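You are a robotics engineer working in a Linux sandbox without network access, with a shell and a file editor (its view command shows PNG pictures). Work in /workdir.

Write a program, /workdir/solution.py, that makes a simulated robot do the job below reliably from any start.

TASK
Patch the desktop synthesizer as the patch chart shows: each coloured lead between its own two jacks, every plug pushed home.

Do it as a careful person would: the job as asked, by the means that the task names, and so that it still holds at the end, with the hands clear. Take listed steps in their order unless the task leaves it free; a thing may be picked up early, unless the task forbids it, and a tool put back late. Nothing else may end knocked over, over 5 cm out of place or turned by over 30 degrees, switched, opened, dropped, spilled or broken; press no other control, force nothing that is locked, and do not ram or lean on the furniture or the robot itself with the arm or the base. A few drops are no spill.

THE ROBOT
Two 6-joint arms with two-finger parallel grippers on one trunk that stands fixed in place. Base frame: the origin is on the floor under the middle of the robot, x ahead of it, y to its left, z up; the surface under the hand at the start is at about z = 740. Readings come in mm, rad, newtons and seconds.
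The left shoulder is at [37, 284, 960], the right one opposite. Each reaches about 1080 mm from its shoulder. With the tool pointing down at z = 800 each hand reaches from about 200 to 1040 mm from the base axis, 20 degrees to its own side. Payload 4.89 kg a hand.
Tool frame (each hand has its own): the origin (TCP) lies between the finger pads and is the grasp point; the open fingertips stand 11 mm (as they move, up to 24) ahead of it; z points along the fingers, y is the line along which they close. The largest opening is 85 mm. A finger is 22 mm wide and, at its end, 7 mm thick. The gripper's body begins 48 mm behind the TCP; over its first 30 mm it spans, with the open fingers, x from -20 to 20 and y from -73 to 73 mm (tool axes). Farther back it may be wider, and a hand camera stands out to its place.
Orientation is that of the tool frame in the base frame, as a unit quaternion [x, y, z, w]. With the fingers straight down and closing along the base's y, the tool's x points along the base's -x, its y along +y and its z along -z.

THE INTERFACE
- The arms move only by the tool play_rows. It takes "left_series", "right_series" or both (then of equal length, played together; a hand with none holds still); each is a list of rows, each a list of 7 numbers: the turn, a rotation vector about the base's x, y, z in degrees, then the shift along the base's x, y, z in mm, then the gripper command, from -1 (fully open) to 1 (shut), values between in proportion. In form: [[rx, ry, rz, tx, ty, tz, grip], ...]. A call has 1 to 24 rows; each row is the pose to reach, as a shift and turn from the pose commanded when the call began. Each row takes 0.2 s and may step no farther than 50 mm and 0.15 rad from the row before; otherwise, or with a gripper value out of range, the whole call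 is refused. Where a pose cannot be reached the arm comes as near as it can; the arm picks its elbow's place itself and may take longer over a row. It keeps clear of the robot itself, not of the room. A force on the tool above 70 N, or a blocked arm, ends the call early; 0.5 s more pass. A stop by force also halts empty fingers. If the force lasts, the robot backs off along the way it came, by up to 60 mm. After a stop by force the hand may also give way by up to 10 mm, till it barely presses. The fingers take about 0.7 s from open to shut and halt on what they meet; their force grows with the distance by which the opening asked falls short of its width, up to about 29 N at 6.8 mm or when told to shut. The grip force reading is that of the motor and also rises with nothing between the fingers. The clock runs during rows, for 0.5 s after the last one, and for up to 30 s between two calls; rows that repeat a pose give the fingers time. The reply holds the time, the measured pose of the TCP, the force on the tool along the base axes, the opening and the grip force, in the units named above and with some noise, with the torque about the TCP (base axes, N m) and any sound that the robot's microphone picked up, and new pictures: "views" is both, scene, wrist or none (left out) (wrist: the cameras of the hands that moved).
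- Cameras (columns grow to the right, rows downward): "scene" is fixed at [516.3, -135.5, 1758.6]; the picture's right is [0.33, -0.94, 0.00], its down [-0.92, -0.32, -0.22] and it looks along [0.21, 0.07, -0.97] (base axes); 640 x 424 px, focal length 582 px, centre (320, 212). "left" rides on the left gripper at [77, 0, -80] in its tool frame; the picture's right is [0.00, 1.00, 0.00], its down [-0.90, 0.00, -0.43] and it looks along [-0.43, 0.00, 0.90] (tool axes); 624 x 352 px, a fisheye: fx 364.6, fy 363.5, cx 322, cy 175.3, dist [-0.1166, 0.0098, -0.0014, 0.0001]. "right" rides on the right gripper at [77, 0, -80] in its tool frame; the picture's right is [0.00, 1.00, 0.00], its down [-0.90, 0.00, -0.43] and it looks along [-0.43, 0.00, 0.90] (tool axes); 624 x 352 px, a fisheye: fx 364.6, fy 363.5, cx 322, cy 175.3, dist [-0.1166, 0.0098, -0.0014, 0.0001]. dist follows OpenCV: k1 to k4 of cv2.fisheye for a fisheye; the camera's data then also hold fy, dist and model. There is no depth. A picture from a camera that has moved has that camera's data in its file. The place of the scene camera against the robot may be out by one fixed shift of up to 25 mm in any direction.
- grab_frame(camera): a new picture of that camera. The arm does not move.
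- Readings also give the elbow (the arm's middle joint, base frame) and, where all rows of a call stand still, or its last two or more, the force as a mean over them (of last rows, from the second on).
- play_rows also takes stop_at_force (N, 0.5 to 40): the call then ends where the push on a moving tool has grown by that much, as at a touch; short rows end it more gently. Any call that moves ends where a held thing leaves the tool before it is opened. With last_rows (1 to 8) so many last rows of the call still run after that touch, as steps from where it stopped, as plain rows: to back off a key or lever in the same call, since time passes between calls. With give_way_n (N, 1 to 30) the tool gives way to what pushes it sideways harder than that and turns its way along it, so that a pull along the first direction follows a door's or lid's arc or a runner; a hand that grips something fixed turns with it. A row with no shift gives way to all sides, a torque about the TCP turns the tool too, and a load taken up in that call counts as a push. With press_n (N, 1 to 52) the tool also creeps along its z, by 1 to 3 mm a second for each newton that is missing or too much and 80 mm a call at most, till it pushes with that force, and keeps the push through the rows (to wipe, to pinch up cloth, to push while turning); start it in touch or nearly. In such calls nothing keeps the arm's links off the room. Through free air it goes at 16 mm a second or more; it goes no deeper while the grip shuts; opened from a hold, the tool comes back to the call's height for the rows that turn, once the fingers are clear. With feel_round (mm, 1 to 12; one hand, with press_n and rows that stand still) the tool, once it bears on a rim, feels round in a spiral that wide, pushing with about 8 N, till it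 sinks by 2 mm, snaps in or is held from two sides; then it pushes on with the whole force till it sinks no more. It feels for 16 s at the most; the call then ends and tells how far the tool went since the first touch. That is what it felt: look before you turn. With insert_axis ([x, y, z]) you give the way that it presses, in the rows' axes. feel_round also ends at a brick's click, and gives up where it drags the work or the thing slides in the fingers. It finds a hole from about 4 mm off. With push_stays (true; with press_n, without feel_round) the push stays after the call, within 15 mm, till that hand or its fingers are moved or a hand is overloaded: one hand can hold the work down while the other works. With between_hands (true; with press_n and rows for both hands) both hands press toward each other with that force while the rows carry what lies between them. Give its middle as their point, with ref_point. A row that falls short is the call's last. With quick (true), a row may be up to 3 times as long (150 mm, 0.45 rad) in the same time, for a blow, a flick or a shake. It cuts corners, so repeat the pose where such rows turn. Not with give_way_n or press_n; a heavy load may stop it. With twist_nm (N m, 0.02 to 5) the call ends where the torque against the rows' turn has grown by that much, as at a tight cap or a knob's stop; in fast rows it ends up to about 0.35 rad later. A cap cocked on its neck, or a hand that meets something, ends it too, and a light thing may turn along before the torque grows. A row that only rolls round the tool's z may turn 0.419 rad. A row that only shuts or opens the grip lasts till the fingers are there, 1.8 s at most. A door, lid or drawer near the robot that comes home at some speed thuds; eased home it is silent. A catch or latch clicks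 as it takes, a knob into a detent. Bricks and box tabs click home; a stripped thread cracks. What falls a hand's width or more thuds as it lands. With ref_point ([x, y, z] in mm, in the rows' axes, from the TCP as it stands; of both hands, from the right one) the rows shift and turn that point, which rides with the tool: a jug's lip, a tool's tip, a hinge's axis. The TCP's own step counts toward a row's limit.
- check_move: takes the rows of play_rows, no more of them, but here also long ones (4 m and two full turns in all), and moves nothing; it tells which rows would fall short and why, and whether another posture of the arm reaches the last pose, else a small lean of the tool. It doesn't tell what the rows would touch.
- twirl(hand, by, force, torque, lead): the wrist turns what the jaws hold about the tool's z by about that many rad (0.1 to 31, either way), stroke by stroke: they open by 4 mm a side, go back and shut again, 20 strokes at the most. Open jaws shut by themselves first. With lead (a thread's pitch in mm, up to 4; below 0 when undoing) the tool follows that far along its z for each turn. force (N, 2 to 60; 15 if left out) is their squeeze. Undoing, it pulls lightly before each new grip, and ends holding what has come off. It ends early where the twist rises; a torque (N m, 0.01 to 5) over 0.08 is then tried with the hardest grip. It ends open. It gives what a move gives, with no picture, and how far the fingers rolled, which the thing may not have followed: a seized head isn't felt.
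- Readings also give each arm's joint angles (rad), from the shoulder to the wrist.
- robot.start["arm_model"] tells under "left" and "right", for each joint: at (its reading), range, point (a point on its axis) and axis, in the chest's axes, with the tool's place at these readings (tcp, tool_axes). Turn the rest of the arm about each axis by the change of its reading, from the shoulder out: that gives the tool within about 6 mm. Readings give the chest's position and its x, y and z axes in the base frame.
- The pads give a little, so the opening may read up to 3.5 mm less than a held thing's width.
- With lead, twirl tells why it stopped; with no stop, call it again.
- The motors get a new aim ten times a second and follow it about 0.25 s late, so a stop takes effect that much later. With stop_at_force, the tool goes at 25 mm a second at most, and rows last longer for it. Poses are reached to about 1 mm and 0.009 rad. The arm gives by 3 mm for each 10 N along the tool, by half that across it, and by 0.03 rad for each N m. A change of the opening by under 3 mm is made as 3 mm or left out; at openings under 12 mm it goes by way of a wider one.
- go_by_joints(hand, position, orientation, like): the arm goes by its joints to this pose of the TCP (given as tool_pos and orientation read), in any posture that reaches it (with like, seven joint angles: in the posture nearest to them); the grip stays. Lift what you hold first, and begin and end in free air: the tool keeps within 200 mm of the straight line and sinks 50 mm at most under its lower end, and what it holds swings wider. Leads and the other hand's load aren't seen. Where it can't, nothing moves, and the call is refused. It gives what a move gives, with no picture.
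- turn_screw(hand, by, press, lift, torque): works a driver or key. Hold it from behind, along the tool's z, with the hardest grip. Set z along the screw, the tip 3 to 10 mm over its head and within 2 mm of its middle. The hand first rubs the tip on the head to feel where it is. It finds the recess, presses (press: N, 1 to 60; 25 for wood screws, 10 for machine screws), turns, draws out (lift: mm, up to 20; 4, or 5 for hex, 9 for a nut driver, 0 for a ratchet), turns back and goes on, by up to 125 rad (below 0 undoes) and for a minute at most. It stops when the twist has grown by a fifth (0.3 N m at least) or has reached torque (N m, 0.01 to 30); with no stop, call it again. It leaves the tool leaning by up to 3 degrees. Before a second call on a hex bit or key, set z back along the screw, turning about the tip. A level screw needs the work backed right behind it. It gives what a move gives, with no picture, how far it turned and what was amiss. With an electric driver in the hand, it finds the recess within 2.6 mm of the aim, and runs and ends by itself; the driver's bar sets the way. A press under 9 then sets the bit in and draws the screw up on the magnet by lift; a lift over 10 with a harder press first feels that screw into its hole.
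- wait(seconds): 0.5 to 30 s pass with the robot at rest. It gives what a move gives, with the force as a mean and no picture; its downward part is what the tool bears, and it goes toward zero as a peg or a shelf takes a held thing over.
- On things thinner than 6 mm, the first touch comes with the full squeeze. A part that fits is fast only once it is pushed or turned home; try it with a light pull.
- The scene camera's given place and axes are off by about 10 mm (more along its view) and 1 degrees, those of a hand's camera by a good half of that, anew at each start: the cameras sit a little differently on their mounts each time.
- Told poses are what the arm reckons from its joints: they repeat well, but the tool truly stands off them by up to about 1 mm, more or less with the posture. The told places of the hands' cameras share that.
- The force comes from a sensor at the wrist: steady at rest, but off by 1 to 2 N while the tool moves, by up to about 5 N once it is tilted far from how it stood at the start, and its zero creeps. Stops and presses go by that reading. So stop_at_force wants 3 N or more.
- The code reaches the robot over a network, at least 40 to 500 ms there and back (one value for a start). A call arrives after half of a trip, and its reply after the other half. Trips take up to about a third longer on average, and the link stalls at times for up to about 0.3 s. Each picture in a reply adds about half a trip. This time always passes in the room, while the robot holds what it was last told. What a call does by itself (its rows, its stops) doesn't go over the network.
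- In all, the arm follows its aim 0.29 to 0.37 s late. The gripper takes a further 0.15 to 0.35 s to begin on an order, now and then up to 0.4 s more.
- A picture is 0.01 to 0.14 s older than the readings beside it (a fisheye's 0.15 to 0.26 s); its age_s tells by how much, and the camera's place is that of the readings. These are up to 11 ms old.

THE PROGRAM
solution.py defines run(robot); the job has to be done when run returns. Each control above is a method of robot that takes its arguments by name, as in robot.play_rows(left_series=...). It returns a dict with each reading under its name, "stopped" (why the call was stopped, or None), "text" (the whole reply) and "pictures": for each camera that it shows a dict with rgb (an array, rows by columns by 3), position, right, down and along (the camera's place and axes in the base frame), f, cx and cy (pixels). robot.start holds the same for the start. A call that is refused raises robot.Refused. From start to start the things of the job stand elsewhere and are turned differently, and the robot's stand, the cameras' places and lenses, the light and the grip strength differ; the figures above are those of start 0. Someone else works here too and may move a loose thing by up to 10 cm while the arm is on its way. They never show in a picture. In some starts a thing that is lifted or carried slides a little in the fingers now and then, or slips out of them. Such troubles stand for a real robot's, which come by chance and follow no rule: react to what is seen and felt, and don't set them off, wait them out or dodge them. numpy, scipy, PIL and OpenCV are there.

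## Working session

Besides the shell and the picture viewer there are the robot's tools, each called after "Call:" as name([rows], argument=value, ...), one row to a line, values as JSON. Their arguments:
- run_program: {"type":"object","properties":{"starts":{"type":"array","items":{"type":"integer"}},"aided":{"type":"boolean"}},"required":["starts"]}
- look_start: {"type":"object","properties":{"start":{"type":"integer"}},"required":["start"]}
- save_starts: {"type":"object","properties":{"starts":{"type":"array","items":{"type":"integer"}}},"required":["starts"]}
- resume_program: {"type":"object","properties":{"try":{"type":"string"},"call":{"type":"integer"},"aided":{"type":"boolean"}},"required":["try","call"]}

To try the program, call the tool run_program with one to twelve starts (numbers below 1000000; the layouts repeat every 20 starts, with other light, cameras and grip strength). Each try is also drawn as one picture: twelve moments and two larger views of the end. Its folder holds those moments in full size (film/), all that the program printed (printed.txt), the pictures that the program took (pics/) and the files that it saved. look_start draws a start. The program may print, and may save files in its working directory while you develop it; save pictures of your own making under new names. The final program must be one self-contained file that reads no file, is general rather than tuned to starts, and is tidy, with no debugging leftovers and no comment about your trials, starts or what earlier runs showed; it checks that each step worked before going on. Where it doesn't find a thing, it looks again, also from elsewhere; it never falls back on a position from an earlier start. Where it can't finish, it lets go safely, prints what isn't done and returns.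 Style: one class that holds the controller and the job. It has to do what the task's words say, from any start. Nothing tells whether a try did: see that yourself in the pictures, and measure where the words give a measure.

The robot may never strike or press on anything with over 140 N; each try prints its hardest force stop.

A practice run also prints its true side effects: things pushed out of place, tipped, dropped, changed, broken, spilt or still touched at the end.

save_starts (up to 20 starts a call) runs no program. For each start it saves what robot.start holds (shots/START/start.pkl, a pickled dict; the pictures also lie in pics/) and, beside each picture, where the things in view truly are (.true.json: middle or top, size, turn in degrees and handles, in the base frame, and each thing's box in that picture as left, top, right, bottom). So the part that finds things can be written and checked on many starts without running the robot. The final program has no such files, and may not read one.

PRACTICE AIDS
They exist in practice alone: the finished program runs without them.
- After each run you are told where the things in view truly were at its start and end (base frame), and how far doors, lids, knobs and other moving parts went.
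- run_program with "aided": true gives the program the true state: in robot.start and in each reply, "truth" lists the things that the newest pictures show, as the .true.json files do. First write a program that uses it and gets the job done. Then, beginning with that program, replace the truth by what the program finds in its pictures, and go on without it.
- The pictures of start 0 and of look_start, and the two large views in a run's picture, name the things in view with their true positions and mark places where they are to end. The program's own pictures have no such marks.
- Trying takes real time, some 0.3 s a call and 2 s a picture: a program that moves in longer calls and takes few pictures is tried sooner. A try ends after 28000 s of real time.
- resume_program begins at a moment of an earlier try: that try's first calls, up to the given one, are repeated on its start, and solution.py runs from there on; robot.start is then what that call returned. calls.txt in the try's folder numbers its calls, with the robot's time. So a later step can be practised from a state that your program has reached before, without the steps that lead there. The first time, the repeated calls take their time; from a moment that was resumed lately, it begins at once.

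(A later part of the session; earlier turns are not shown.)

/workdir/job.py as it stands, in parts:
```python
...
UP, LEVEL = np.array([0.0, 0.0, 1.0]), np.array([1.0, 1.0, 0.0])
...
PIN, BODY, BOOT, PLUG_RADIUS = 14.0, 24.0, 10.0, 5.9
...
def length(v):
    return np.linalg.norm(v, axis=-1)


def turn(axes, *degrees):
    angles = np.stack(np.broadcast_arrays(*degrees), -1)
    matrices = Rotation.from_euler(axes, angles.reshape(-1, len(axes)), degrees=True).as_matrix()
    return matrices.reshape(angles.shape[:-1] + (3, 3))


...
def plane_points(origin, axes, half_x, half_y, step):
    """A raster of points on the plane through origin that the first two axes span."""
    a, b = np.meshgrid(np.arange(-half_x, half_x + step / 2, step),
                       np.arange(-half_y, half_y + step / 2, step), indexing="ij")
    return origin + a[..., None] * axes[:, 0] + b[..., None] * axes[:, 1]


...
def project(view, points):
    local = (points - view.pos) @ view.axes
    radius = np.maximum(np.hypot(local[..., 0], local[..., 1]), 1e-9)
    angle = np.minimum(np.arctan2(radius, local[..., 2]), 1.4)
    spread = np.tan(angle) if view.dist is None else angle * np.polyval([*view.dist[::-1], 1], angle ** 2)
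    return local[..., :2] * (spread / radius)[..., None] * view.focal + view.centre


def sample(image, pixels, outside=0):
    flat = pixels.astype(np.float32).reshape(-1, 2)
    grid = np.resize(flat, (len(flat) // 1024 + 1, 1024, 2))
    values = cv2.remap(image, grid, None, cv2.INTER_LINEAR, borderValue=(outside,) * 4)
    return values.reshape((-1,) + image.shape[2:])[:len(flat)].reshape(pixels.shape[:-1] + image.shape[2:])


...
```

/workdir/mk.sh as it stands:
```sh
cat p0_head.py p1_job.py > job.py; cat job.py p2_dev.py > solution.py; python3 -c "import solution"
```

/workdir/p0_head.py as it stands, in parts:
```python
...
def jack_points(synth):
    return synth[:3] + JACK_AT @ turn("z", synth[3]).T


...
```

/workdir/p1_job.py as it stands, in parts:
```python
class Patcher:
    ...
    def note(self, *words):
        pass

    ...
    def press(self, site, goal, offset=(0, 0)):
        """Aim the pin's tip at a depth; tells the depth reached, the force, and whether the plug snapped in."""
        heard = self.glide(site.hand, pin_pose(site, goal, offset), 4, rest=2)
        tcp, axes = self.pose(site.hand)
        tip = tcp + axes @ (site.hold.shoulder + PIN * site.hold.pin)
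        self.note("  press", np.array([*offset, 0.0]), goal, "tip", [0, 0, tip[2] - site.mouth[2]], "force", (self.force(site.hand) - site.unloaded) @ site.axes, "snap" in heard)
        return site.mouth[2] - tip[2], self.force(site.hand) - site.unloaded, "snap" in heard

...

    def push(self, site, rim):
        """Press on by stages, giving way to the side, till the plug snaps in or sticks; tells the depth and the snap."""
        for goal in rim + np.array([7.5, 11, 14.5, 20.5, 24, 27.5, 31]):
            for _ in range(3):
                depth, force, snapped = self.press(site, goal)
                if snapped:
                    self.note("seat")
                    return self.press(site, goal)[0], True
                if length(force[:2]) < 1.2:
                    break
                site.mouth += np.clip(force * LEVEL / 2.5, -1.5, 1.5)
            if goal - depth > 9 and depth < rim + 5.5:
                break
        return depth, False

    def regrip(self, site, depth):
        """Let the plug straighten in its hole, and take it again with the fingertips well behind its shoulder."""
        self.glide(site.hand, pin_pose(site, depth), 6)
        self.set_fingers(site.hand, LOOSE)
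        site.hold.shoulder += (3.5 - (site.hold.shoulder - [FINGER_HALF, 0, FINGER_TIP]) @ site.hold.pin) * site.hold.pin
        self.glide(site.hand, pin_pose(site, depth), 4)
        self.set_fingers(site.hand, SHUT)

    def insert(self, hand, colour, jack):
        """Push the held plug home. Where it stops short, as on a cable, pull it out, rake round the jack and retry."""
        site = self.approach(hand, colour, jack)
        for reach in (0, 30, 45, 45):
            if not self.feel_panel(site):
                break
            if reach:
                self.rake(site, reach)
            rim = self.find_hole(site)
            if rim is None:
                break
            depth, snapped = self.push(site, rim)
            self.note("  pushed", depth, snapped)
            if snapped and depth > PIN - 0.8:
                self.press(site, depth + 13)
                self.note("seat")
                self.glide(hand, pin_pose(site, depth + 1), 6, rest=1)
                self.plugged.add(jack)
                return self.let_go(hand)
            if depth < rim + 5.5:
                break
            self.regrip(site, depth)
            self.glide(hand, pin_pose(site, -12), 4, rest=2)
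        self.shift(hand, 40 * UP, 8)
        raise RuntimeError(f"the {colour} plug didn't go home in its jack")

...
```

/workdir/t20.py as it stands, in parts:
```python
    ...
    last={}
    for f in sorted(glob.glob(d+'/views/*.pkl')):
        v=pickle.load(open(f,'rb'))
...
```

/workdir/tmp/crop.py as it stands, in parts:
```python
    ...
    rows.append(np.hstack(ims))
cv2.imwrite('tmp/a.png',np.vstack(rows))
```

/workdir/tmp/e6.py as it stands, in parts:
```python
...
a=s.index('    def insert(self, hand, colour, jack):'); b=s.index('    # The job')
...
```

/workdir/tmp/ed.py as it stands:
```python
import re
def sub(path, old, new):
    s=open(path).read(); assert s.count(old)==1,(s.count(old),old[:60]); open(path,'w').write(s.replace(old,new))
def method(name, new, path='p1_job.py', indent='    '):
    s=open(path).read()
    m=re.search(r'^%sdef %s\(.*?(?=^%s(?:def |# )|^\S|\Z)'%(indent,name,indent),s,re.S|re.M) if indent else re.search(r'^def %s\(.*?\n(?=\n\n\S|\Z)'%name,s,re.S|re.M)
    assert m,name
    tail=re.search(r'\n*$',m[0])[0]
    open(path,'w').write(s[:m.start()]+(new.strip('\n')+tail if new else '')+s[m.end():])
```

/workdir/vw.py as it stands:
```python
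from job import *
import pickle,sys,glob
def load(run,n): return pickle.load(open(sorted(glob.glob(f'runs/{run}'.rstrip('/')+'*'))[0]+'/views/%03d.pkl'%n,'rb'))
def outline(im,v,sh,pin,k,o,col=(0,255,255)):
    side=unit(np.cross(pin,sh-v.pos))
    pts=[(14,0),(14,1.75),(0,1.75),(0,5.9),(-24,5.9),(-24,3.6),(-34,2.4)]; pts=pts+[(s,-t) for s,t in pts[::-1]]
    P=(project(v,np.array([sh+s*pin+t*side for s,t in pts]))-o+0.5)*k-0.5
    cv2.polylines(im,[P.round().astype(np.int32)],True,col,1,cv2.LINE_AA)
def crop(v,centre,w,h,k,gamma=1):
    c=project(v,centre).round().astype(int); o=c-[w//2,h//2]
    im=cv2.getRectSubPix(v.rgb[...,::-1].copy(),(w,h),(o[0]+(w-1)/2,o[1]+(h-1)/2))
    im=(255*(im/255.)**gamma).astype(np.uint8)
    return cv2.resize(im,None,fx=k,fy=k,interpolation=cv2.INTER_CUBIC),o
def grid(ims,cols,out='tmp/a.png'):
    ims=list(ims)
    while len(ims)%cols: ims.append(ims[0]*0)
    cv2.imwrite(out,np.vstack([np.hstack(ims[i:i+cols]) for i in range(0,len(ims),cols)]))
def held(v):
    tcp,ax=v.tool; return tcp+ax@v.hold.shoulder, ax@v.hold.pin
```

```bash
cd /workdir && cut -c1-150 runs/020_start34/notes.txt
```

```text
[0|0|v0] insert yellow (4, 0) yaw 9.27
[0|0|v0]     route 0.00 (1, 0)
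[4|750|v0]     held truth yel true-est [ 0.25  0.53 -1.58] tilt 1 yaw 99.00 est tilt 0.4 open 11.60
[4|750|v1] registered [ 4  5  7 11 12 13] [-0.05 -0.39  0.07] [ 0.05  0.24 -0.01  0.15 -0.1  -0.   -0.05 -0.06  0.03 -0.04  0.04 -0.24 -0.01 -0.08  0.
[6|754|v1]   press [0. 0. 0.] -4 tip [0.   0.   3.73] force [ 0.33 -0.04  0.04] False
[8|756|v1]   press [ 0.  -4.5  0. ] 4 tip [0.   0.   0.99] force [-1.43 -0.24  8.25] False
[11|760|v1]   press [0.  4.5 0. ] 4 tip [0.   0.   1.19] force [-1.68 -0.62  8.92] False
[12|761|v1]   felt [-0.99 -1.19]
[14|764|v1]   press [0. 0. 0.] 7 tip [ 0.  0. -4.] force [ 1.64 -1.11  4.34] False
[15|766|v1]   press [0. 0. 0.] 7.50 tip [ 0.    0.   -4.34] force [-0.21 -0.42  5.16] False
[16|767|v1]   press [0. 0. 0.] 11.00 tip [ 0.    0.   -7.74] force [-0.25 -0.11  5.96] False
[17|769|v1]   press [0. 0. 0.] 14.50 tip [ 0.    0.   -9.06] force [-1.28 -0.78 10.52] False
[18|770|v1]   press [0. 0. 0.] 14.50 tip [ 0.    0.   -9.11] force [ 1.23 -0.38  9.58] False
[19|771|v1]   press [0. 0. 0.] 14.50 tip [ 0.    0.   -9.15] force [-0.52 -0.68 10.3 ] False
[20|773|v1]   press [0. 0. 0.] 20.50 tip [  0.     0.   -11.83] force [-1.13 -0.12 15.46] False
[21|774|v1]   press [0. 0. 0.] 24.00 tip [  0.     0.   -12.36] force [-0.34  1.2  21.95] False
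[22|776|v1]   press [0. 0. 0.] 24.00 tip [  0.     0.   -12.36] force [-0.26  1.43 22.35] False
[23|777|v1]   press [0. 0. 0.] 24.00 tip [  0.     0.   -12.36] force [ 0.31 -0.07 21.51] False
[24|778|v1]   press [0. 0. 0.] 27.50 tip [  0.     0.   -14.17] force [-0.44 -0.82 25.68] False
[25|780|v1]   press [0. 0. 0.] 31.00 tip [  0.     0.   -16.67] force [-0.59 -0.94 27.3 ] True
[26|780|v1]   seat z 802.00 tilt 2
[27|782|v1]   press [0. 0. 0.] 31.00 tip [  0.     0.   -16.67] force [-0.57 -0.73 27.58] False
[27|782|v1]   pushed 16.67 True
[28|783|v1]   press [0. 0. 0.] 29.67 tip [  0.     0.   -16.57] force [-0.25 -0.47 25.68] False
[29|783|v1]   seat z 802.00 tilt 2
[35|802|v2] relocated [677.59 -56.52 789.89   9.27] [678.03 -56.11 789.89   9.31] 7
[38|809|v5] inspected [ 0  1  2  6  8  9 10] [0 0 0 3 3 3 0 3 0 0 0 3 3 3]
```

```bash
cd /workdir && cat > tmp/e7.py <<'E'
import sys; sys.path.insert(0,'tmp')
from ed import *
method('push','''
    def push(self, site, rim):
        """Press on by stages, giving way to the side; tells the depth reached and whether the plug is home.

        Under a hard push the plug slides in the fingers: then the depth counts only after a leap through the catch.
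        """
        depth = rim
        for goal in rim + np.array([7.5, 11, 14.5, 20.5, 23, 25.5, 28, 30.5]):
            for _ in range(3):
                before = depth
                depth, force, snapped = self.press(site, goal)
                if snapped:
                    self.note("seat")
                    depth, force, _ = self.press(site, goal)
                    return depth, depth > PIN - 0.8 and (force[2] < 15.5 or depth - before > 3.3)
                if length(force[:2]) < 1.2:
                    break
                site.mouth += np.clip(force * LEVEL / 2.5, -1.5, 1.5)
            if force[2] > 13 and not 5.5 < depth - rim < 11.3:
                break
        return depth, False
''')
sub('p1_job.py','''            depth, snapped = self.push(site, rim)
            self.note("  pushed", depth, snapped)
            if snapped and depth > PIN - 0.8:''','''            depth, home = self.push(site, rim)
            self.note("  pushed", depth, home)
            if home:''')
E
python3 tmp/e7.py; sh mk.sh; cat job.py p2_dev.py p3_res.py > solution.py
```

```text
(no output)
```

Call:
resume_program(try="018_start34", call=252, aided=true)

```text
start 34: the program ran to its end; ended at 838 s after 51 calls; force stops 0; side effects: none; picture: runs/021_start34/film.png
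truly, at the start (base frame, mm): red synth lead middle [831.0, -348.0, 743.0]; red mini plug middle [737.0, -273.0, 746.0], turned 61.0 degrees; red mini plug middle [718.0, -308.0, 746.0], turned 61.0 degrees; blue synth lead middle [847.0, 207.0, 742.0]; blue mini plug middle [727.0, 214.0, 746.0], turned 96.0 degrees; blue mini plug middle [731.0, 175.0, 746.0], turned 96.0 degrees; yellow synth lead middle [681.0, -320.0, 742.0]; yellow mini plug middle [564.0, -297.0, 746.0], turned 88.0 degrees; yellow mini plug middle [563.0, -337.0, 746.0], turned 88.0 degrees; green synth lead middle [719.0, 149.0, 746.0]; green mini plug middle [624.0, 209.0, 746.0], turned 55.0 degrees; green mini plug middle [601.0, 177.0, 746.0], turned 55.0 degrees; white synth lead middle [731.0, 331.0, 742.0]; white mini plug middle [613.0, 350.0, 746.0], turned 90.0 degrees; white mini plug middle [613.0, 310.0, 746.0], turned 90.0 degrees; valve middle [631.0, 470.0, 791.0], turned -90.0 degrees
truly, at the end (base frame, mm): red synth lead middle [709.0, 5.0, 829.0]; red mini plug middle [646.0, 66.0, 800.0], turned -26.0 degrees; red mini plug middle [653.0, 24.0, 800.0], turned 95.0 degrees; blue synth lead middle [700.0, 14.0, 843.0]; blue mini plug middle [599.0, 58.0, 800.0], turned 24.0 degrees; blue mini plug middle [666.0, -59.0, 800.0], turned 74.0 degrees; yellow synth lead middle [699.0, -212.0, 771.0]; yellow mini plug middle [596.0, -259.0, 746.0], turned 116.0 degrees; yellow mini plug middle [596.0, -202.0, 760.0], turned 70.0 degrees; green synth lead middle [707.0, -86.0, 815.0]; green mini plug middle [679.0, -142.0, 800.0], turned 110.0 degrees; green mini plug middle [625.0, -108.0, 800.0], turned 112.0 degrees; white synth lead middle [731.0, 331.0, 742.0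]; white mini plug middle [613.0, 350.0, 746.0], turned 90.0 degrees; white mini plug middle [613.0, 310.0, 746.0], turned 90.0 degrees; desktop synthesizer middle [678.0, -57.0, 772.0], turned -81.0 degrees
the yellow plug didn't go home in its jack
felt [-0.93 -1.33]
```

Call:
resume_program(try="018_start39", call=322, aided=true)

```text
start 39: the program ran to its end; ended at 1297 s after 123 calls; force stops 0; side effects: synth white lead b is still touched; picture: runs/022_start39/film.png
truly, at the start (base frame, mm): red synth lead middle [854.0, -320.0, 742.0]; red mini plug middle [734.0, -315.0, 746.0], turned 97.0 degrees; red mini plug middle [740.0, -355.0, 746.0], turned 97.0 degrees; blue synth lead middle [826.0, 214.0, 742.0]; blue mini plug middle [707.0, 224.0, 746.0], turned 95.0 degrees; blue mini plug middle [710.0, 184.0, 746.0], turned 95.0 degrees; yellow synth lead middle [844.0, -411.0, 742.0]; yellow mini plug middle [726.0, -388.0, 746.0], turned 89.0 degrees; yellow mini plug middle [725.0, -428.0, 746.0], turned 89.0 degrees; green synth lead middle [858.0, 127.0, 742.0]; green mini plug middle [740.0, 145.0, 746.0], turned 91.0 degrees; green mini plug middle [741.0, 105.0, 746.0], turned 91.0 degrees; white synth lead middle [861.0, 283.0, 742.0]; white mini plug middle [743.0, 305.0, 746.0], turned 89.0 degrees; white mini plug middle [742.0, 265.0, 746.0], turned 89.0 degrees; desktop synthesizer middle [799.0, -95.0, 772.0], turned -104.0 degrees
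truly, at the end (base frame, mm): red synth lead middle [842.0, -47.0, 822.0]; red mini plug middle [817.0, 33.0, 800.0], turned -73.0 degrees; red mini plug middle [807.0, -7.0, 800.0], turned 73.0 degrees; blue synth lead middle [847.0, -17.0, 829.0]; blue mini plug middle [785.0, -88.0, 800.0], turned 50.0 degrees; blue mini plug middle [771.0, 46.0, 800.0], turned -108.0 degrees; yellow synth lead middle [758.0, -110.0, 814.0]; yellow mini plug middle [760.0, 5.0, 800.0], turned -36.0 degrees; yellow mini plug middle [774.0, -129.0, 800.0], turned 72.0 degrees; green synth lead middle [812.0, -120.0, 813.0]; green mini plug middle [763.0, -170.0, 800.0], turned 78.0 degrees; green mini plug middle [728.0, -116.0, 801.0], turned 62.0 degrees; white synth lead middle [648.0, 87.0, 903.0]; white mini plug middle [737.0, -73.0, 800.0], turned 77.0 degrees; white mini plug middle [536.0, 248.0, 967.0], turned -104.0 degrees; valve middle [661.0, 420.0, 791.0], turned -90.0 degrees
a move fell short (stopped in row 10 (left hand): 
a move fell short (stopped in row 4 (left hand): t
a move fell short (stopped in row 1 (left hand): t
felt [-0.44 -0.78]; pushed 11.43 False; felt [0.36 0.26]; pushed 11.77 False; felt [0.71 0.5 ]; pushed 11.49 False; felt [-0.27 -0.37]
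```

Call:
resume_program(try="017_start22", call=245, aided=true)

```text
start 22: the program ran to its end; ended at 711 s after 33 calls; force stops 0; side effects: none; picture: runs/023_start22/film.png
truly, at the start (base frame, mm): red synth lead middle [775.0, -248.0, 742.0]; red mini plug middle [678.0, -178.0, 746.0], turned 64.0 degrees; red mini plug middle [661.0, -214.0, 746.0], turned 64.0 degrees; blue synth lead middle [639.0, 293.0, 744.0]; blue mini plug middle [553.0, 372.0, 746.0], turned 53.0 degrees; blue mini plug middle [529.0, 340.0, 746.0], turned 53.0 degrees; yellow synth lead middle [671.0, -166.0, 744.0]; yellow mini plug middle [553.0, -161.0, 746.0], turned 96.0 degrees; yellow mini plug middle [557.0, -201.0, 746.0], turned 96.0 degrees; green synth lead middle [748.0, 356.0, 742.0]; green mini plug middle [629.0, 357.0, 746.0], turned 99.0 degrees; green mini plug middle [635.0, 317.0, 746.0], turned 99.0 degrees; white synth lead middle [673.0, 434.0, 742.0]; white mini plug middle [556.0, 455.0, 746.0], turned 90.0 degrees; white mini plug middle [555.0, 415.0, 746.0], turned 90.0 degrees; desktop synthesizer middle [630.0, 57.0, 772.0], turned -81.0 degrees
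truly, at the end (base frame, mm): red synth lead middle [614.0, 107.0, 810.0]; red mini plug middle [597.0, 179.0, 800.0], turned -135.0 degrees; red mini plug middle [604.0, 138.0, 800.0], turned 99.0 degrees; blue synth lead middle [656.0, 134.0, 814.0]; blue mini plug middle [626.0, 301.0, 752.0], turned -158.0 degrees; blue mini plug middle [618.0, 55.0, 800.0], turned 71.0 degrees; yellow synth lead middle [670.0, -162.0, 743.0]; yellow mini plug middle [553.0, -161.0, 746.0], turned 96.0 degrees; yellow mini plug middle [557.0, -200.0, 746.0], turned 102.0 degrees; green synth lead middle [656.0, 36.0, 820.0]; green mini plug middle [632.0, -28.0, 800.0], turned 101.0 degrees; green mini plug middle [577.0, 5.0, 800.0], turned 71.0 degrees; white synth lead middle [673.0, 434.0, 742.0]; white mini plug middle [556.0, 455.0, 746.0], turned 90.0 degrees; white mini plug middle [555.0, 415.0, 746.0], turned 90.0 degrees; desktop synthesizer middle [630.0, 57.0, 772.0], turned -81.0 degrees
felt [-0.99 -0.95]; seat z 800.00 tilt 1; pushed 14.17 True; seat z 800.00 tilt 1
```

Call:
resume_program(try="017_start31", call=309, aided=true)

```text
start 31: the program ran to its end; ended at 1332 s after 149 calls; force stops 0; side effects: none; picture: runs/024_start31/film.png
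truly, at the start (base frame, mm): red synth lead middle [788.0, -263.0, 742.0]; red mini plug middle [680.0, -211.0, 746.0], turned 74.0 degrees; red mini plug middle [669.0, -250.0, 746.0], turned 74.0 degrees; blue synth lead middle [687.0, 305.0, 742.0]; blue mini plug middle [568.0, 316.0, 746.0], turned 94.0 degrees; blue mini plug middle [571.0, 277.0, 746.0], turned 94.0 degrees; yellow synth lead middle [661.0, -210.0, 742.0]; yellow mini plug middle [544.0, -230.0, 746.0], turned 110.0 degrees; yellow mini plug middle [557.0, -268.0, 746.0], turned 110.0 degrees; green synth lead middle [700.0, 206.0, 742.0]; green mini plug middle [585.0, 239.0, 746.0], turned 83.0 degrees; green mini plug middle [580.0, 199.0, 746.0], turned 83.0 degrees; white synth lead middle [659.0, 372.0, 742.0]; white mini plug middle [542.0, 400.0, 746.0], turned 86.0 degrees; white mini plug middle [539.0, 360.0, 746.0], turned 86.0 degrees; valve middle [581.0, 520.0, 791.0], turned -90.0 degrees
truly, at the end (base frame, mm): red synth lead middle [667.0, 38.0, 827.0]; red mini plug middle [617.0, 110.0, 800.0], turned -13.0 degrees; red mini plug middle [618.0, 68.0, 800.0], turned 91.0 degrees; blue synth lead middle [660.0, 57.0, 834.0]; blue mini plug middle [569.0, 110.0, 800.0], turned -43.0 degrees; blue mini plug middle [619.0, -16.0, 800.0], turned 64.0 degrees; yellow synth lead middle [600.0, -42.0, 813.0]; yellow mini plug middle [569.0, 68.0, 800.0], turned -62.0 degrees; yellow mini plug middle [619.0, -58.0, 800.0], turned 93.0 degrees; green synth lead middle [659.0, -40.0, 828.0]; green mini plug middle [620.0, -100.0, 800.0], turned 95.0 degrees; green mini plug middle [571.0, -58.0, 800.0], turned 90.0 degrees; white synth lead middle [477.0, 20.0, 712.0];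 white mini plug middle [453.0, 20.0, 512.0], turned 3.0 degrees; white mini plug middle [565.0, -16.0, 800.0], turned 92.0 degrees; desktop synthesizer middle [631.0, -15.0, 772.0], turned -89.0 degrees
the white plug didn't go home in its jack
a move fell short (stopped in row 5 (left hand): t
felt [-0.53 -0.63]; pushed 11.87 False; felt [-0.64 -0.17]; pushed 11.85 False; felt [0.93 1.3 ]; pushed 11.88 False; felt [1.03 1.13]; pushed 12.23 False
```

```bash
cd /workdir; grep -v " press " runs/024_start31/notes.txt | cut -c1-150 | head -50;  cut -c1-130 runs/021_start34/notes.txt | head -30; ls runs/024_start31/film
```

```text
[0|0|v0] insert white (5, 1) yaw 0.87
[1|1007|v0]     route 0.00 (50, 0)
[5|1027|v0]     held truth whi true-est [ 2.58  0.39 -1.61] tilt 2 yaw 80.00 est tilt 0.1 open 11.20
[5|1027|v1] registered [12 13] [ 0.54 -0.56  0.54] [-0.33 -0.04  0.27 -0.01  0.11 -0.11  0.27]
[13|1040|v1]   felt [-0.53 -0.63]
[50|1096|v1]   pushed 11.87 False
[62|1117|v1]   felt [-0.64 -0.17]
[63|1118|v1]   rake [ 0.5  -0.87  0.  ] 30
[64|1122|v1]   rake [1. 0. 0.] 30
[65|1126|v1]   rake [0.5  0.87 0.  ] 20
[66|1129|v1]   rake [-0.5   0.87  0.  ] 30
[67|1132|v1]   rake [-1.  0.  0.] 30
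[68|1136|v1]   rake [-0.5  -0.87  0.  ] 30
[78|1154|v1]   pushed 11.85 False
[90|1175|v1]   felt [0.93 1.3 ]
[91|1176|v1]   rake [ 0. -1.  0.] 45
[92|1181|v1]   rake [ 0.87 -0.5   0.  ] 45
[93|1186|v1]   rake [0.87 0.5  0.  ] 25
[94|1189|v1]   rake [-0.  1.  0.] 20
[95|1192|v1]   rake [-0.87  0.5   0.  ] 45
[96|1197|v1]   rake [-0.87 -0.5   0.  ] 45
[107|1218|v1]   pushed 11.88 False
[119|1238|v1]   felt [1.03 1.13]
[120|1240|v1]   rake [ 0. -1.  0.] 45
[121|1245|v1]   rake [ 0.87 -0.5   0.  ] 45
[122|1250|v1]   rake [0.87 0.5  0.  ] 25
[123|1253|v1]   rake [-0.  1.  0.] 20
[124|1256|v1]   rake [-0.87  0.5   0.  ] 45
[125|1261|v1]   rake [-0.87 -0.5   0.  ] 45
[135|1280|v1]   pushed 12.23 False
[141|1292|v1] TROUBLE insert the white plug didn't go home in its jack
[142|1296|v1]     route 0.00 (0, 0)
[144|1315|v1] PLAY a move fell short (stopped in row 5 (left hand): the held thing left the tool; the commanded pose is now the measured one)
[144|1315|v1] TROUBLE look_at_synth a move fell short (stopped in row 5 (left hand): the held thing left the tool; the commanded pose is now the measu
[144|1315|v1]     route 0.00 (0, 0)
[149|1332|v4] inspected [ 0  1  2  3  6  7  8  9 10] [0 0 0 0 2 2 0 0 0 0 0 3 3 3]
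[0|0|v0] insert yellow (4, 0) yaw 9.27
[0|0|v0]     route 0.00 (1, 0)
[4|750|v0]     held truth yel true-est [ 0.3  -0.31 -1.31] tilt 5 yaw 94.00 est tilt 0.5 open 11.60
[4|750|v1] registered [ 4  5  7 11 12 13] [ 0.01 -0.42 -0.  ] [ 0.06  0.19  0.01  0.12 -0.1   0.02 -0.07 -0.03  0.06 -0.03  0.03 -
[6|754|v1]   press [0. 0. 0.] -4 tip [0.   0.   3.62] force [ 0.25 -0.21  0.39] False
[8|756|v1]   press [ 0.  -4.5  0. ] 4 tip [0.   0.   0.93] force [-0.94 -0.52  8.35] False
[11|760|v1]   press [0.  4.5 0. ] 4 tip [0.   0.   1.33] force [-0.84 -0.84  8.98] False
[12|762|v1]   felt [-0.93 -1.33]
[14|764|v1]   press [0. 0. 0.] 7 tip [0.   0.   0.04] force [-0.88 -0.93 12.81] False
[17|768|v1]   press [-1.4  0.   0. ] 6.96 tip [0.   0.   0.04] force [-0.89 -2.62 12.45] False
[20|772|v1]   press [1.4 0.  0. ] 6.96 tip [ 0.    0.   -0.21] force [-0.56 -1.   12.85] False
[23|777|v1]   press [-2.8  0.   0. ] 7.21 tip [ 0.    0.   -0.76] force [-0.4  -1.04 11.83] False
[26|781|v1]   press [2.8 0.  0. ] 7.76 tip [ 0.    0.   -0.77] force [ 0.41 -0.93 13.05] False
[29|785|v1]   press [-0.7  1.3  0. ] 7.77 tip [ 0.    0.   -1.61] force [ 1.2  -0.49 11.4 ] False
[32|789|v1]   press [0.7 1.3 0. ] 8.61 tip [ 0.    0.   -2.21] force [ 1.13 -0.59 12.03] False
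[35|793|v1]   press [-0.7 -1.3  0. ] 9.21 tip [ 0.    0.   -2.87] force [ 2.7  -0.32 12.38] False
[38|797|v1]   press [ 0.7 -1.3  0. ] 9.87 tip [ 0.    0.   -3.76] force [ 2.02 -0.7  12.11] False
[40|800|v1] TROUBLE insert the yellow plug didn't go home in its jack
[41|807|v1]     route 0.00 (1, 0)
[44|814|v1]     held truth blu true-est [  43.32   -0.64 -171.86] tilt 0 yaw 74.00 est tilt 51.3 open 85.20
[44|814|v2] relocated [677.59 -56.52 789.89   9.27] [677.27 -56.44 789.89   9.3 ] 7
[44|814|v2]     route 0.00 (1, 0)
[47|824|v2]     held truth gre true-est [  68.87   53.9  -117.99] tilt 0 yaw 112.00 est tilt 23.2 open 85.20
[47|824|v3]     route 0.00 (0, 0)
[49|831|v3]     held truth gre true-est [ 71.5  -41.56 -88.18] tilt 0 yaw 112.00 est tilt 12.0 open 85.20
[49|831|v4]     route 0.00 (0, 0)
[51|837|v4]     held truth blu true-est [  70.29   39.91 -109.88] tilt 0 yaw 24.00 est tilt 51.6 open 85.20
[51|837|v5] inspected [ 0  1  2  6  9 10] [0 0 0 3 3 3 0 3 3 0 0 3 3 1]
00_0s.png
01_39s.png
02_85s.png
03_153s.png
04_221s.png
05_309s.png
06_431s.png
07_602s.png
08_793s.png
09_980s.png
10_1145s.png
11_1332s.png
```

View /workdir/runs/024_start31/film.png

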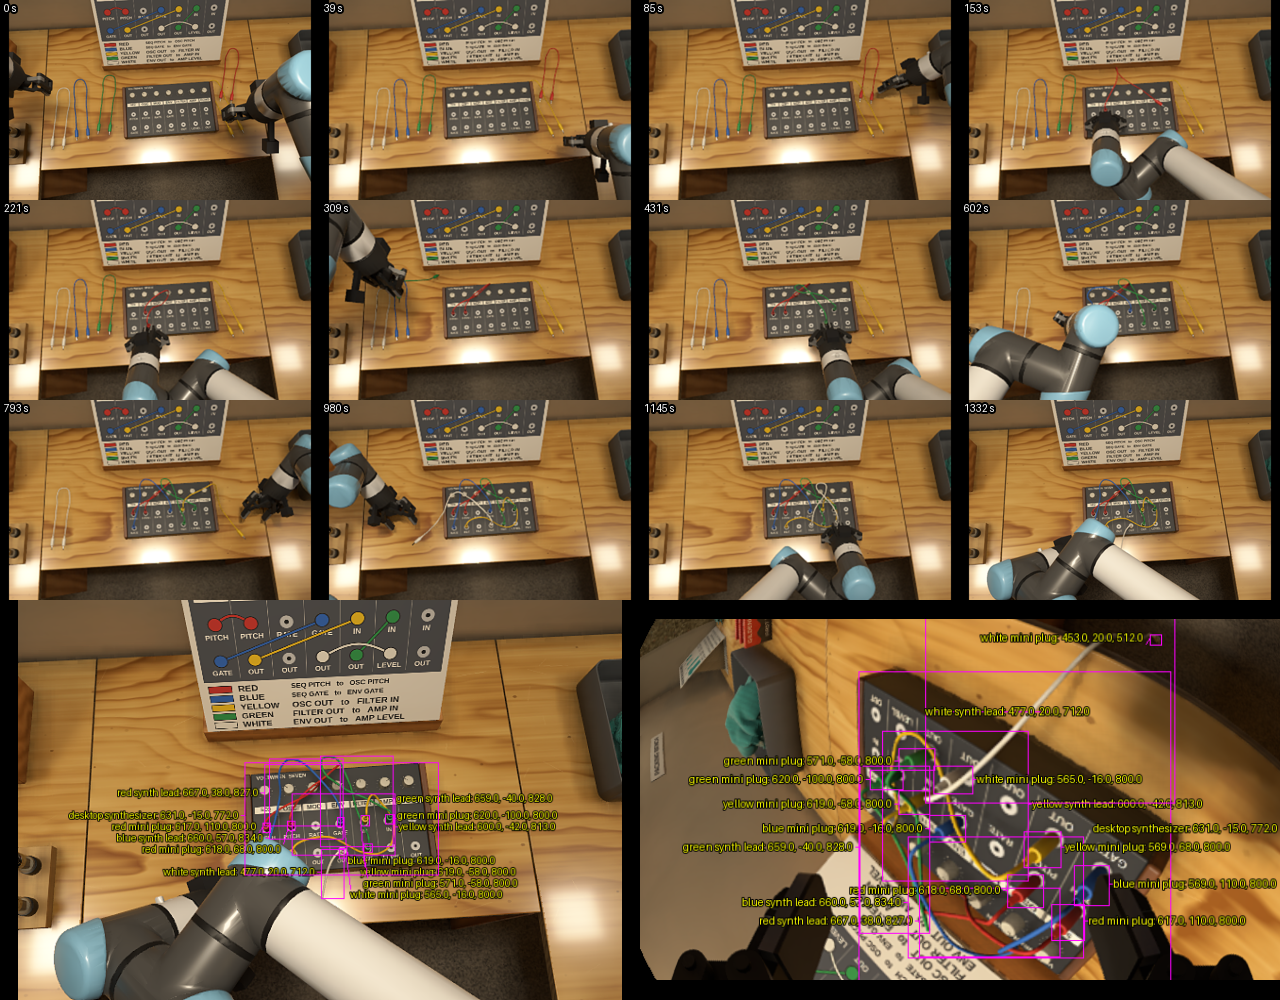

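```bash
cd /workdir && python3 -c "import mujoco" 2>&1; nproc; cat > t23.py <<'E'
import sys,glob,pickle,numpy as np,cv2
from job import *
# top view (panel-rectified) of the last look_at_synth of each run
ims=[]
for d in sorted(glob.glob('runs/017*')+glob.glob('runs/018*')):
    fs=sorted(glob.glob(d+'/views/*.pkl'))
    v=pickle.load(open(fs[-4],'rb'))
    P=plane_points(v.synth[:3]+15*UP,turn('z',v.synth[3]),150,200,1.0)[::-1,::-1]
    im=sample(v.rgb,project(v,P))[...,::-1].astype(np.float32)
    im=np.clip((im/np.percentile(im,98))**0.7*255,0,255).astype(np.uint8).copy()
    cv2.putText(im,d[5:],(5,20),0,0.6,(0,255,255),2); ims.append(im)
cv2.imwrite('tmp/a.png',np.vstack([np.hstack(ims[i:i+4]) for i in range(0,20,4)]))
E
python3 t23.py
```

```text
2
```

View /workdir/tmp/a.png

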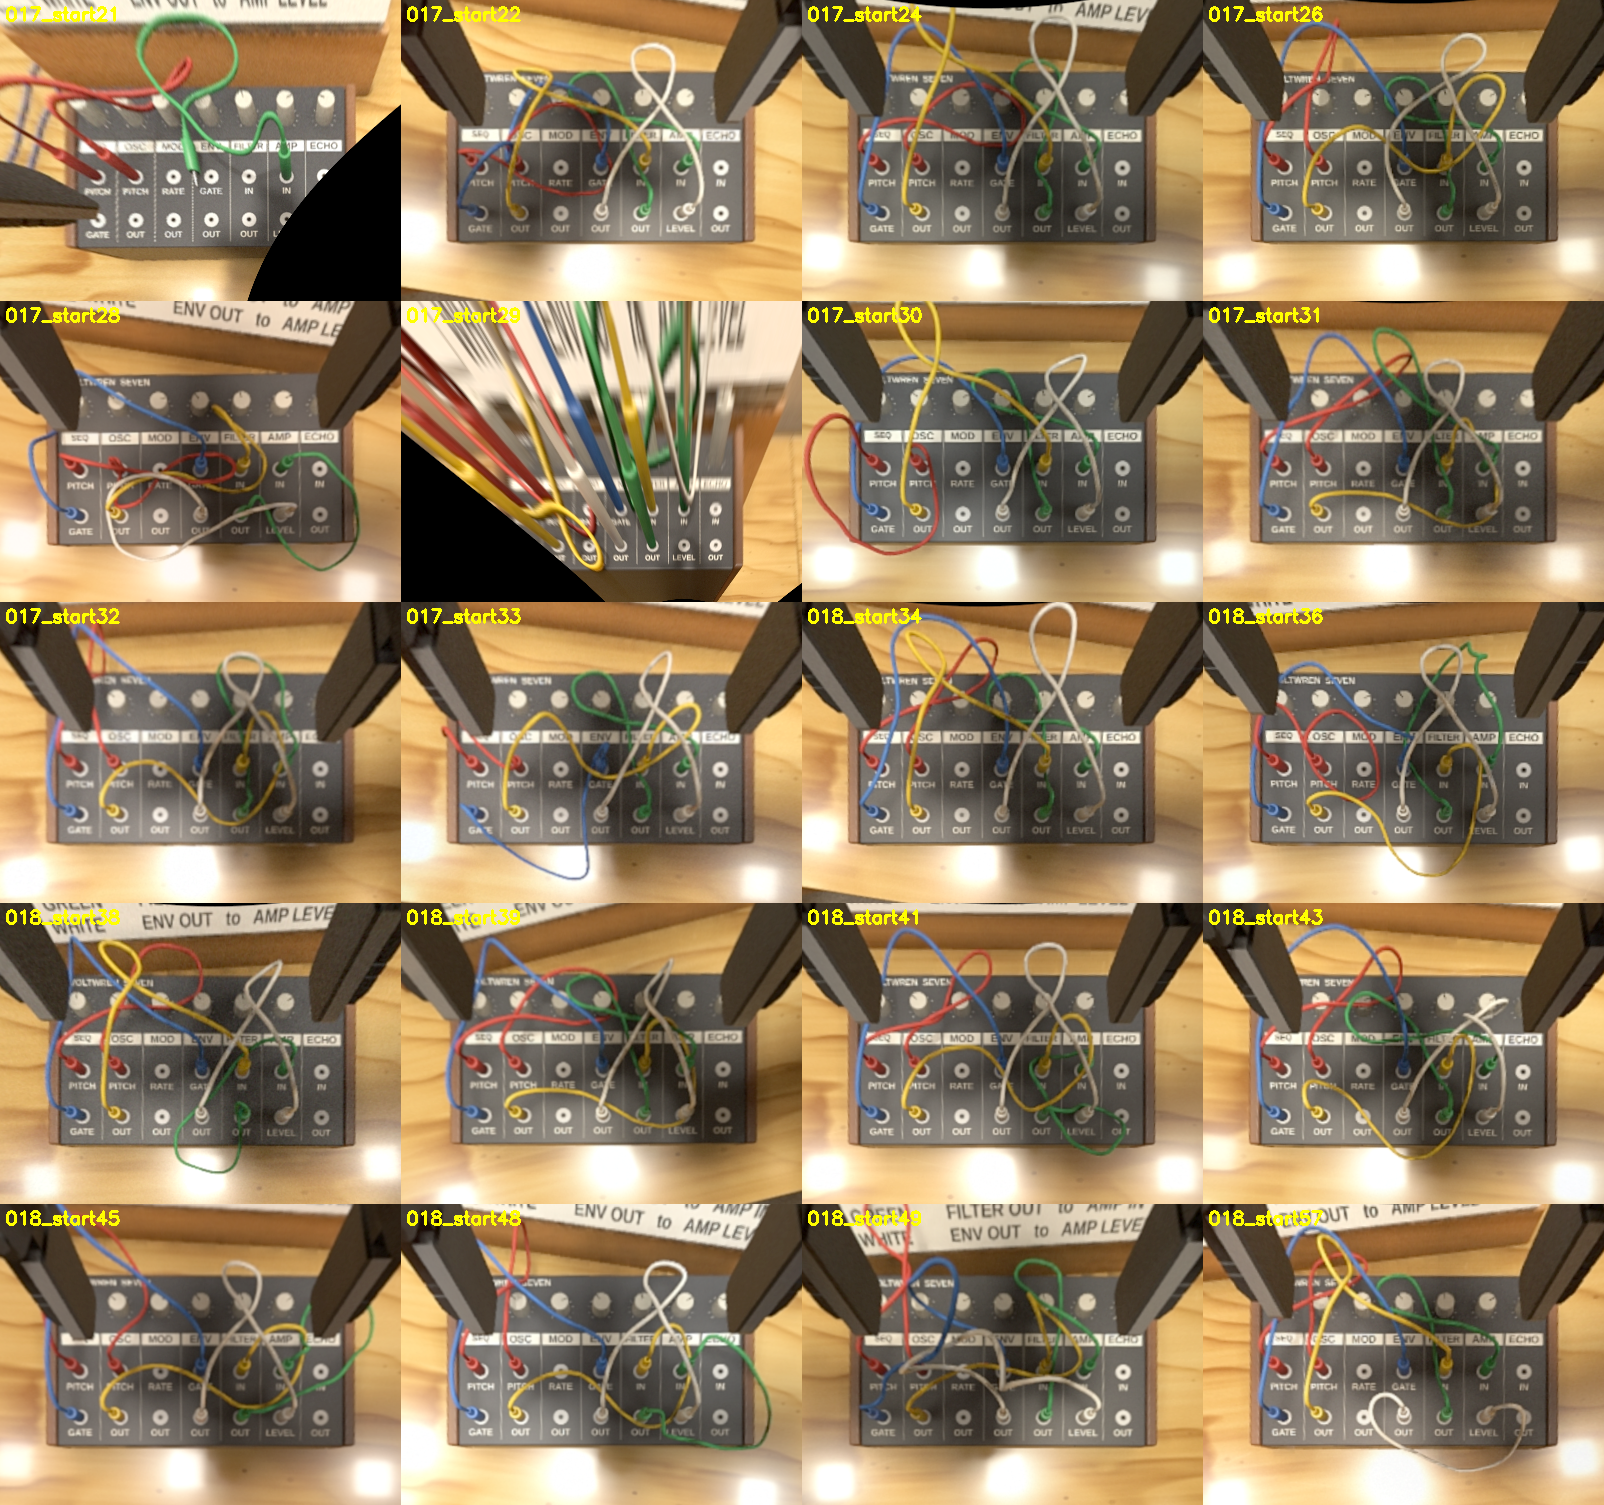

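```bash
cd /workdir && cat > tmp/rect.py <<'E'
import sys; sys.path.insert(0,'.')
from vw import *
rows=[]
for a in sys.argv[1:]:
    run,j,ns=a.split(':'); ims=[]
    for n in map(int,ns.split(',')):
        v=load(run,n)
        P=plane_points(jack_points(v.synth)[int(j)]+1.6*UP,turn('z',v.synth[3]),64,64,0.4)[::-1,::-1]
        im=sample(v.rgb,project(v,P))[...,::-1].astype(np.float32)
        im=np.clip((im/np.percentile(im,98))**0.7*255,0,255).astype(np.uint8).copy()[:320,:320].copy()
        d=(v.pos-jack_points(v.synth)[int(j)])@turn('z',v.synth[3])
        cv2.putText(im,f'{run} {n} {d.round()}',(5,15),0,0.42,(0,255,255),1); ims.append(im)
    while len(ims)<5: ims.append(np.zeros((320,320,3),np.uint8))
    rows.append(np.hstack(ims))
cv2.imwrite('tmp/a.png',np.vstack(rows))
E
ls runs/024_start31/views runs/022_start39/views runs/021_start34/views; grep -v " press " runs/022_start39/notes.txt | cut -c1-200 | tail -22; python3 tmp/rect.py 024_start31:11:1,2,3,4 022_start39:11:1 021_start34:8:1,2,3,4,5 017_start22:6:60,61,62 017_start28:6:90,91,92,93
```

```text
runs/021_start34/views:
001.pkl
002.pkl
003.pkl
004.pkl
005.pkl

runs/022_start39/views:
001.pkl

runs/024_start31/views:
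001.pkl
002.pkl
003.pkl
004.pkl
[75|1172|v1]   pushed 11.77 False
[87|1193|v1]   felt [0.71 0.5 ]
[88|1195|v1]   rake [ 0. -1.  0.] 45
[89|1200|v1]   rake [ 0.87 -0.5   0.  ] 45
[90|1205|v1]   rake [0.87 0.5  0.  ] 20
[91|1208|v1]   rake [-0.  1.  0.] 20
[92|1211|v1]   rake [-0.87  0.5   0.  ] 45
[93|1216|v1]   rake [-0.87 -0.5   0.  ] 45
[102|1235|v1]   pushed 11.49 False
[114|1256|v1]   felt [-0.27 -0.37]
[115|1257|v1]   rake [ 0. -1.  0.] 45
[116|1262|v1]   rake [ 0.87 -0.5   0.  ] 45
[117|1267|v1]   rake [0.87 0.5  0.  ] 20
[118|1270|v1]   rake [-0.  1.  0.] 45
[119|1273|v1] PLAY a move fell short (stopped in row 10 (left hand): the force on the tool changed by as much as was asked; the commanded pose now lies on the row's line, as far along as the tool got)
[119|1273|v1] TROUBLE insert a move fell short (stopped in row 10 (left hand): the force on the tool changed by as much as was asked; the commanded pose now lies on the row's line, as far along as the
[120|1277|v1]     route 0.00 (0, 0)
[122|1295|v1] PLAY a move fell short (stopped in row 4 (left hand): the force on the tool changed by as much as was asked; the commanded pose now lies on the row's line, as far along as the tool got)
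[122|1295|v1] TROUBLE look_at_synth a move fell short (stopped in row 4 (left hand): the force on the tool changed by as much as was asked; the commanded pose now lies on the row's line, as far along 
[122|1295|v1]     route 0.00 (0, 0)
[123|1297|v1] PLAY a move fell short (stopped in row 1 (left hand): the force on the tool changed by as much as was asked; the commanded pose now lies on the row's line, as far along as the tool got)
[123|1297|v1] TROUBLE inspect a move fell short (stopped in row 1 (left hand): the force on the tool changed by as much as was asked; the commanded pose now lies on the row's line, as far along as the/workdir/tmp/rect.py:10: RuntimeWarning: invalid value encountered in divide
  im=np.clip((im/np.percentile(im,98))**0.7*255,0,255).astype(np.uint8).copy()[:320,:320].copy()
/workdir/tmp/rect.py:10: RuntimeWarning: invalid value encountered in cast
  im=np.clip((im/np.percentile(im,98))**0.7*255,0,255).astype(np.uint8).copy()[:320,:320].copy()
```

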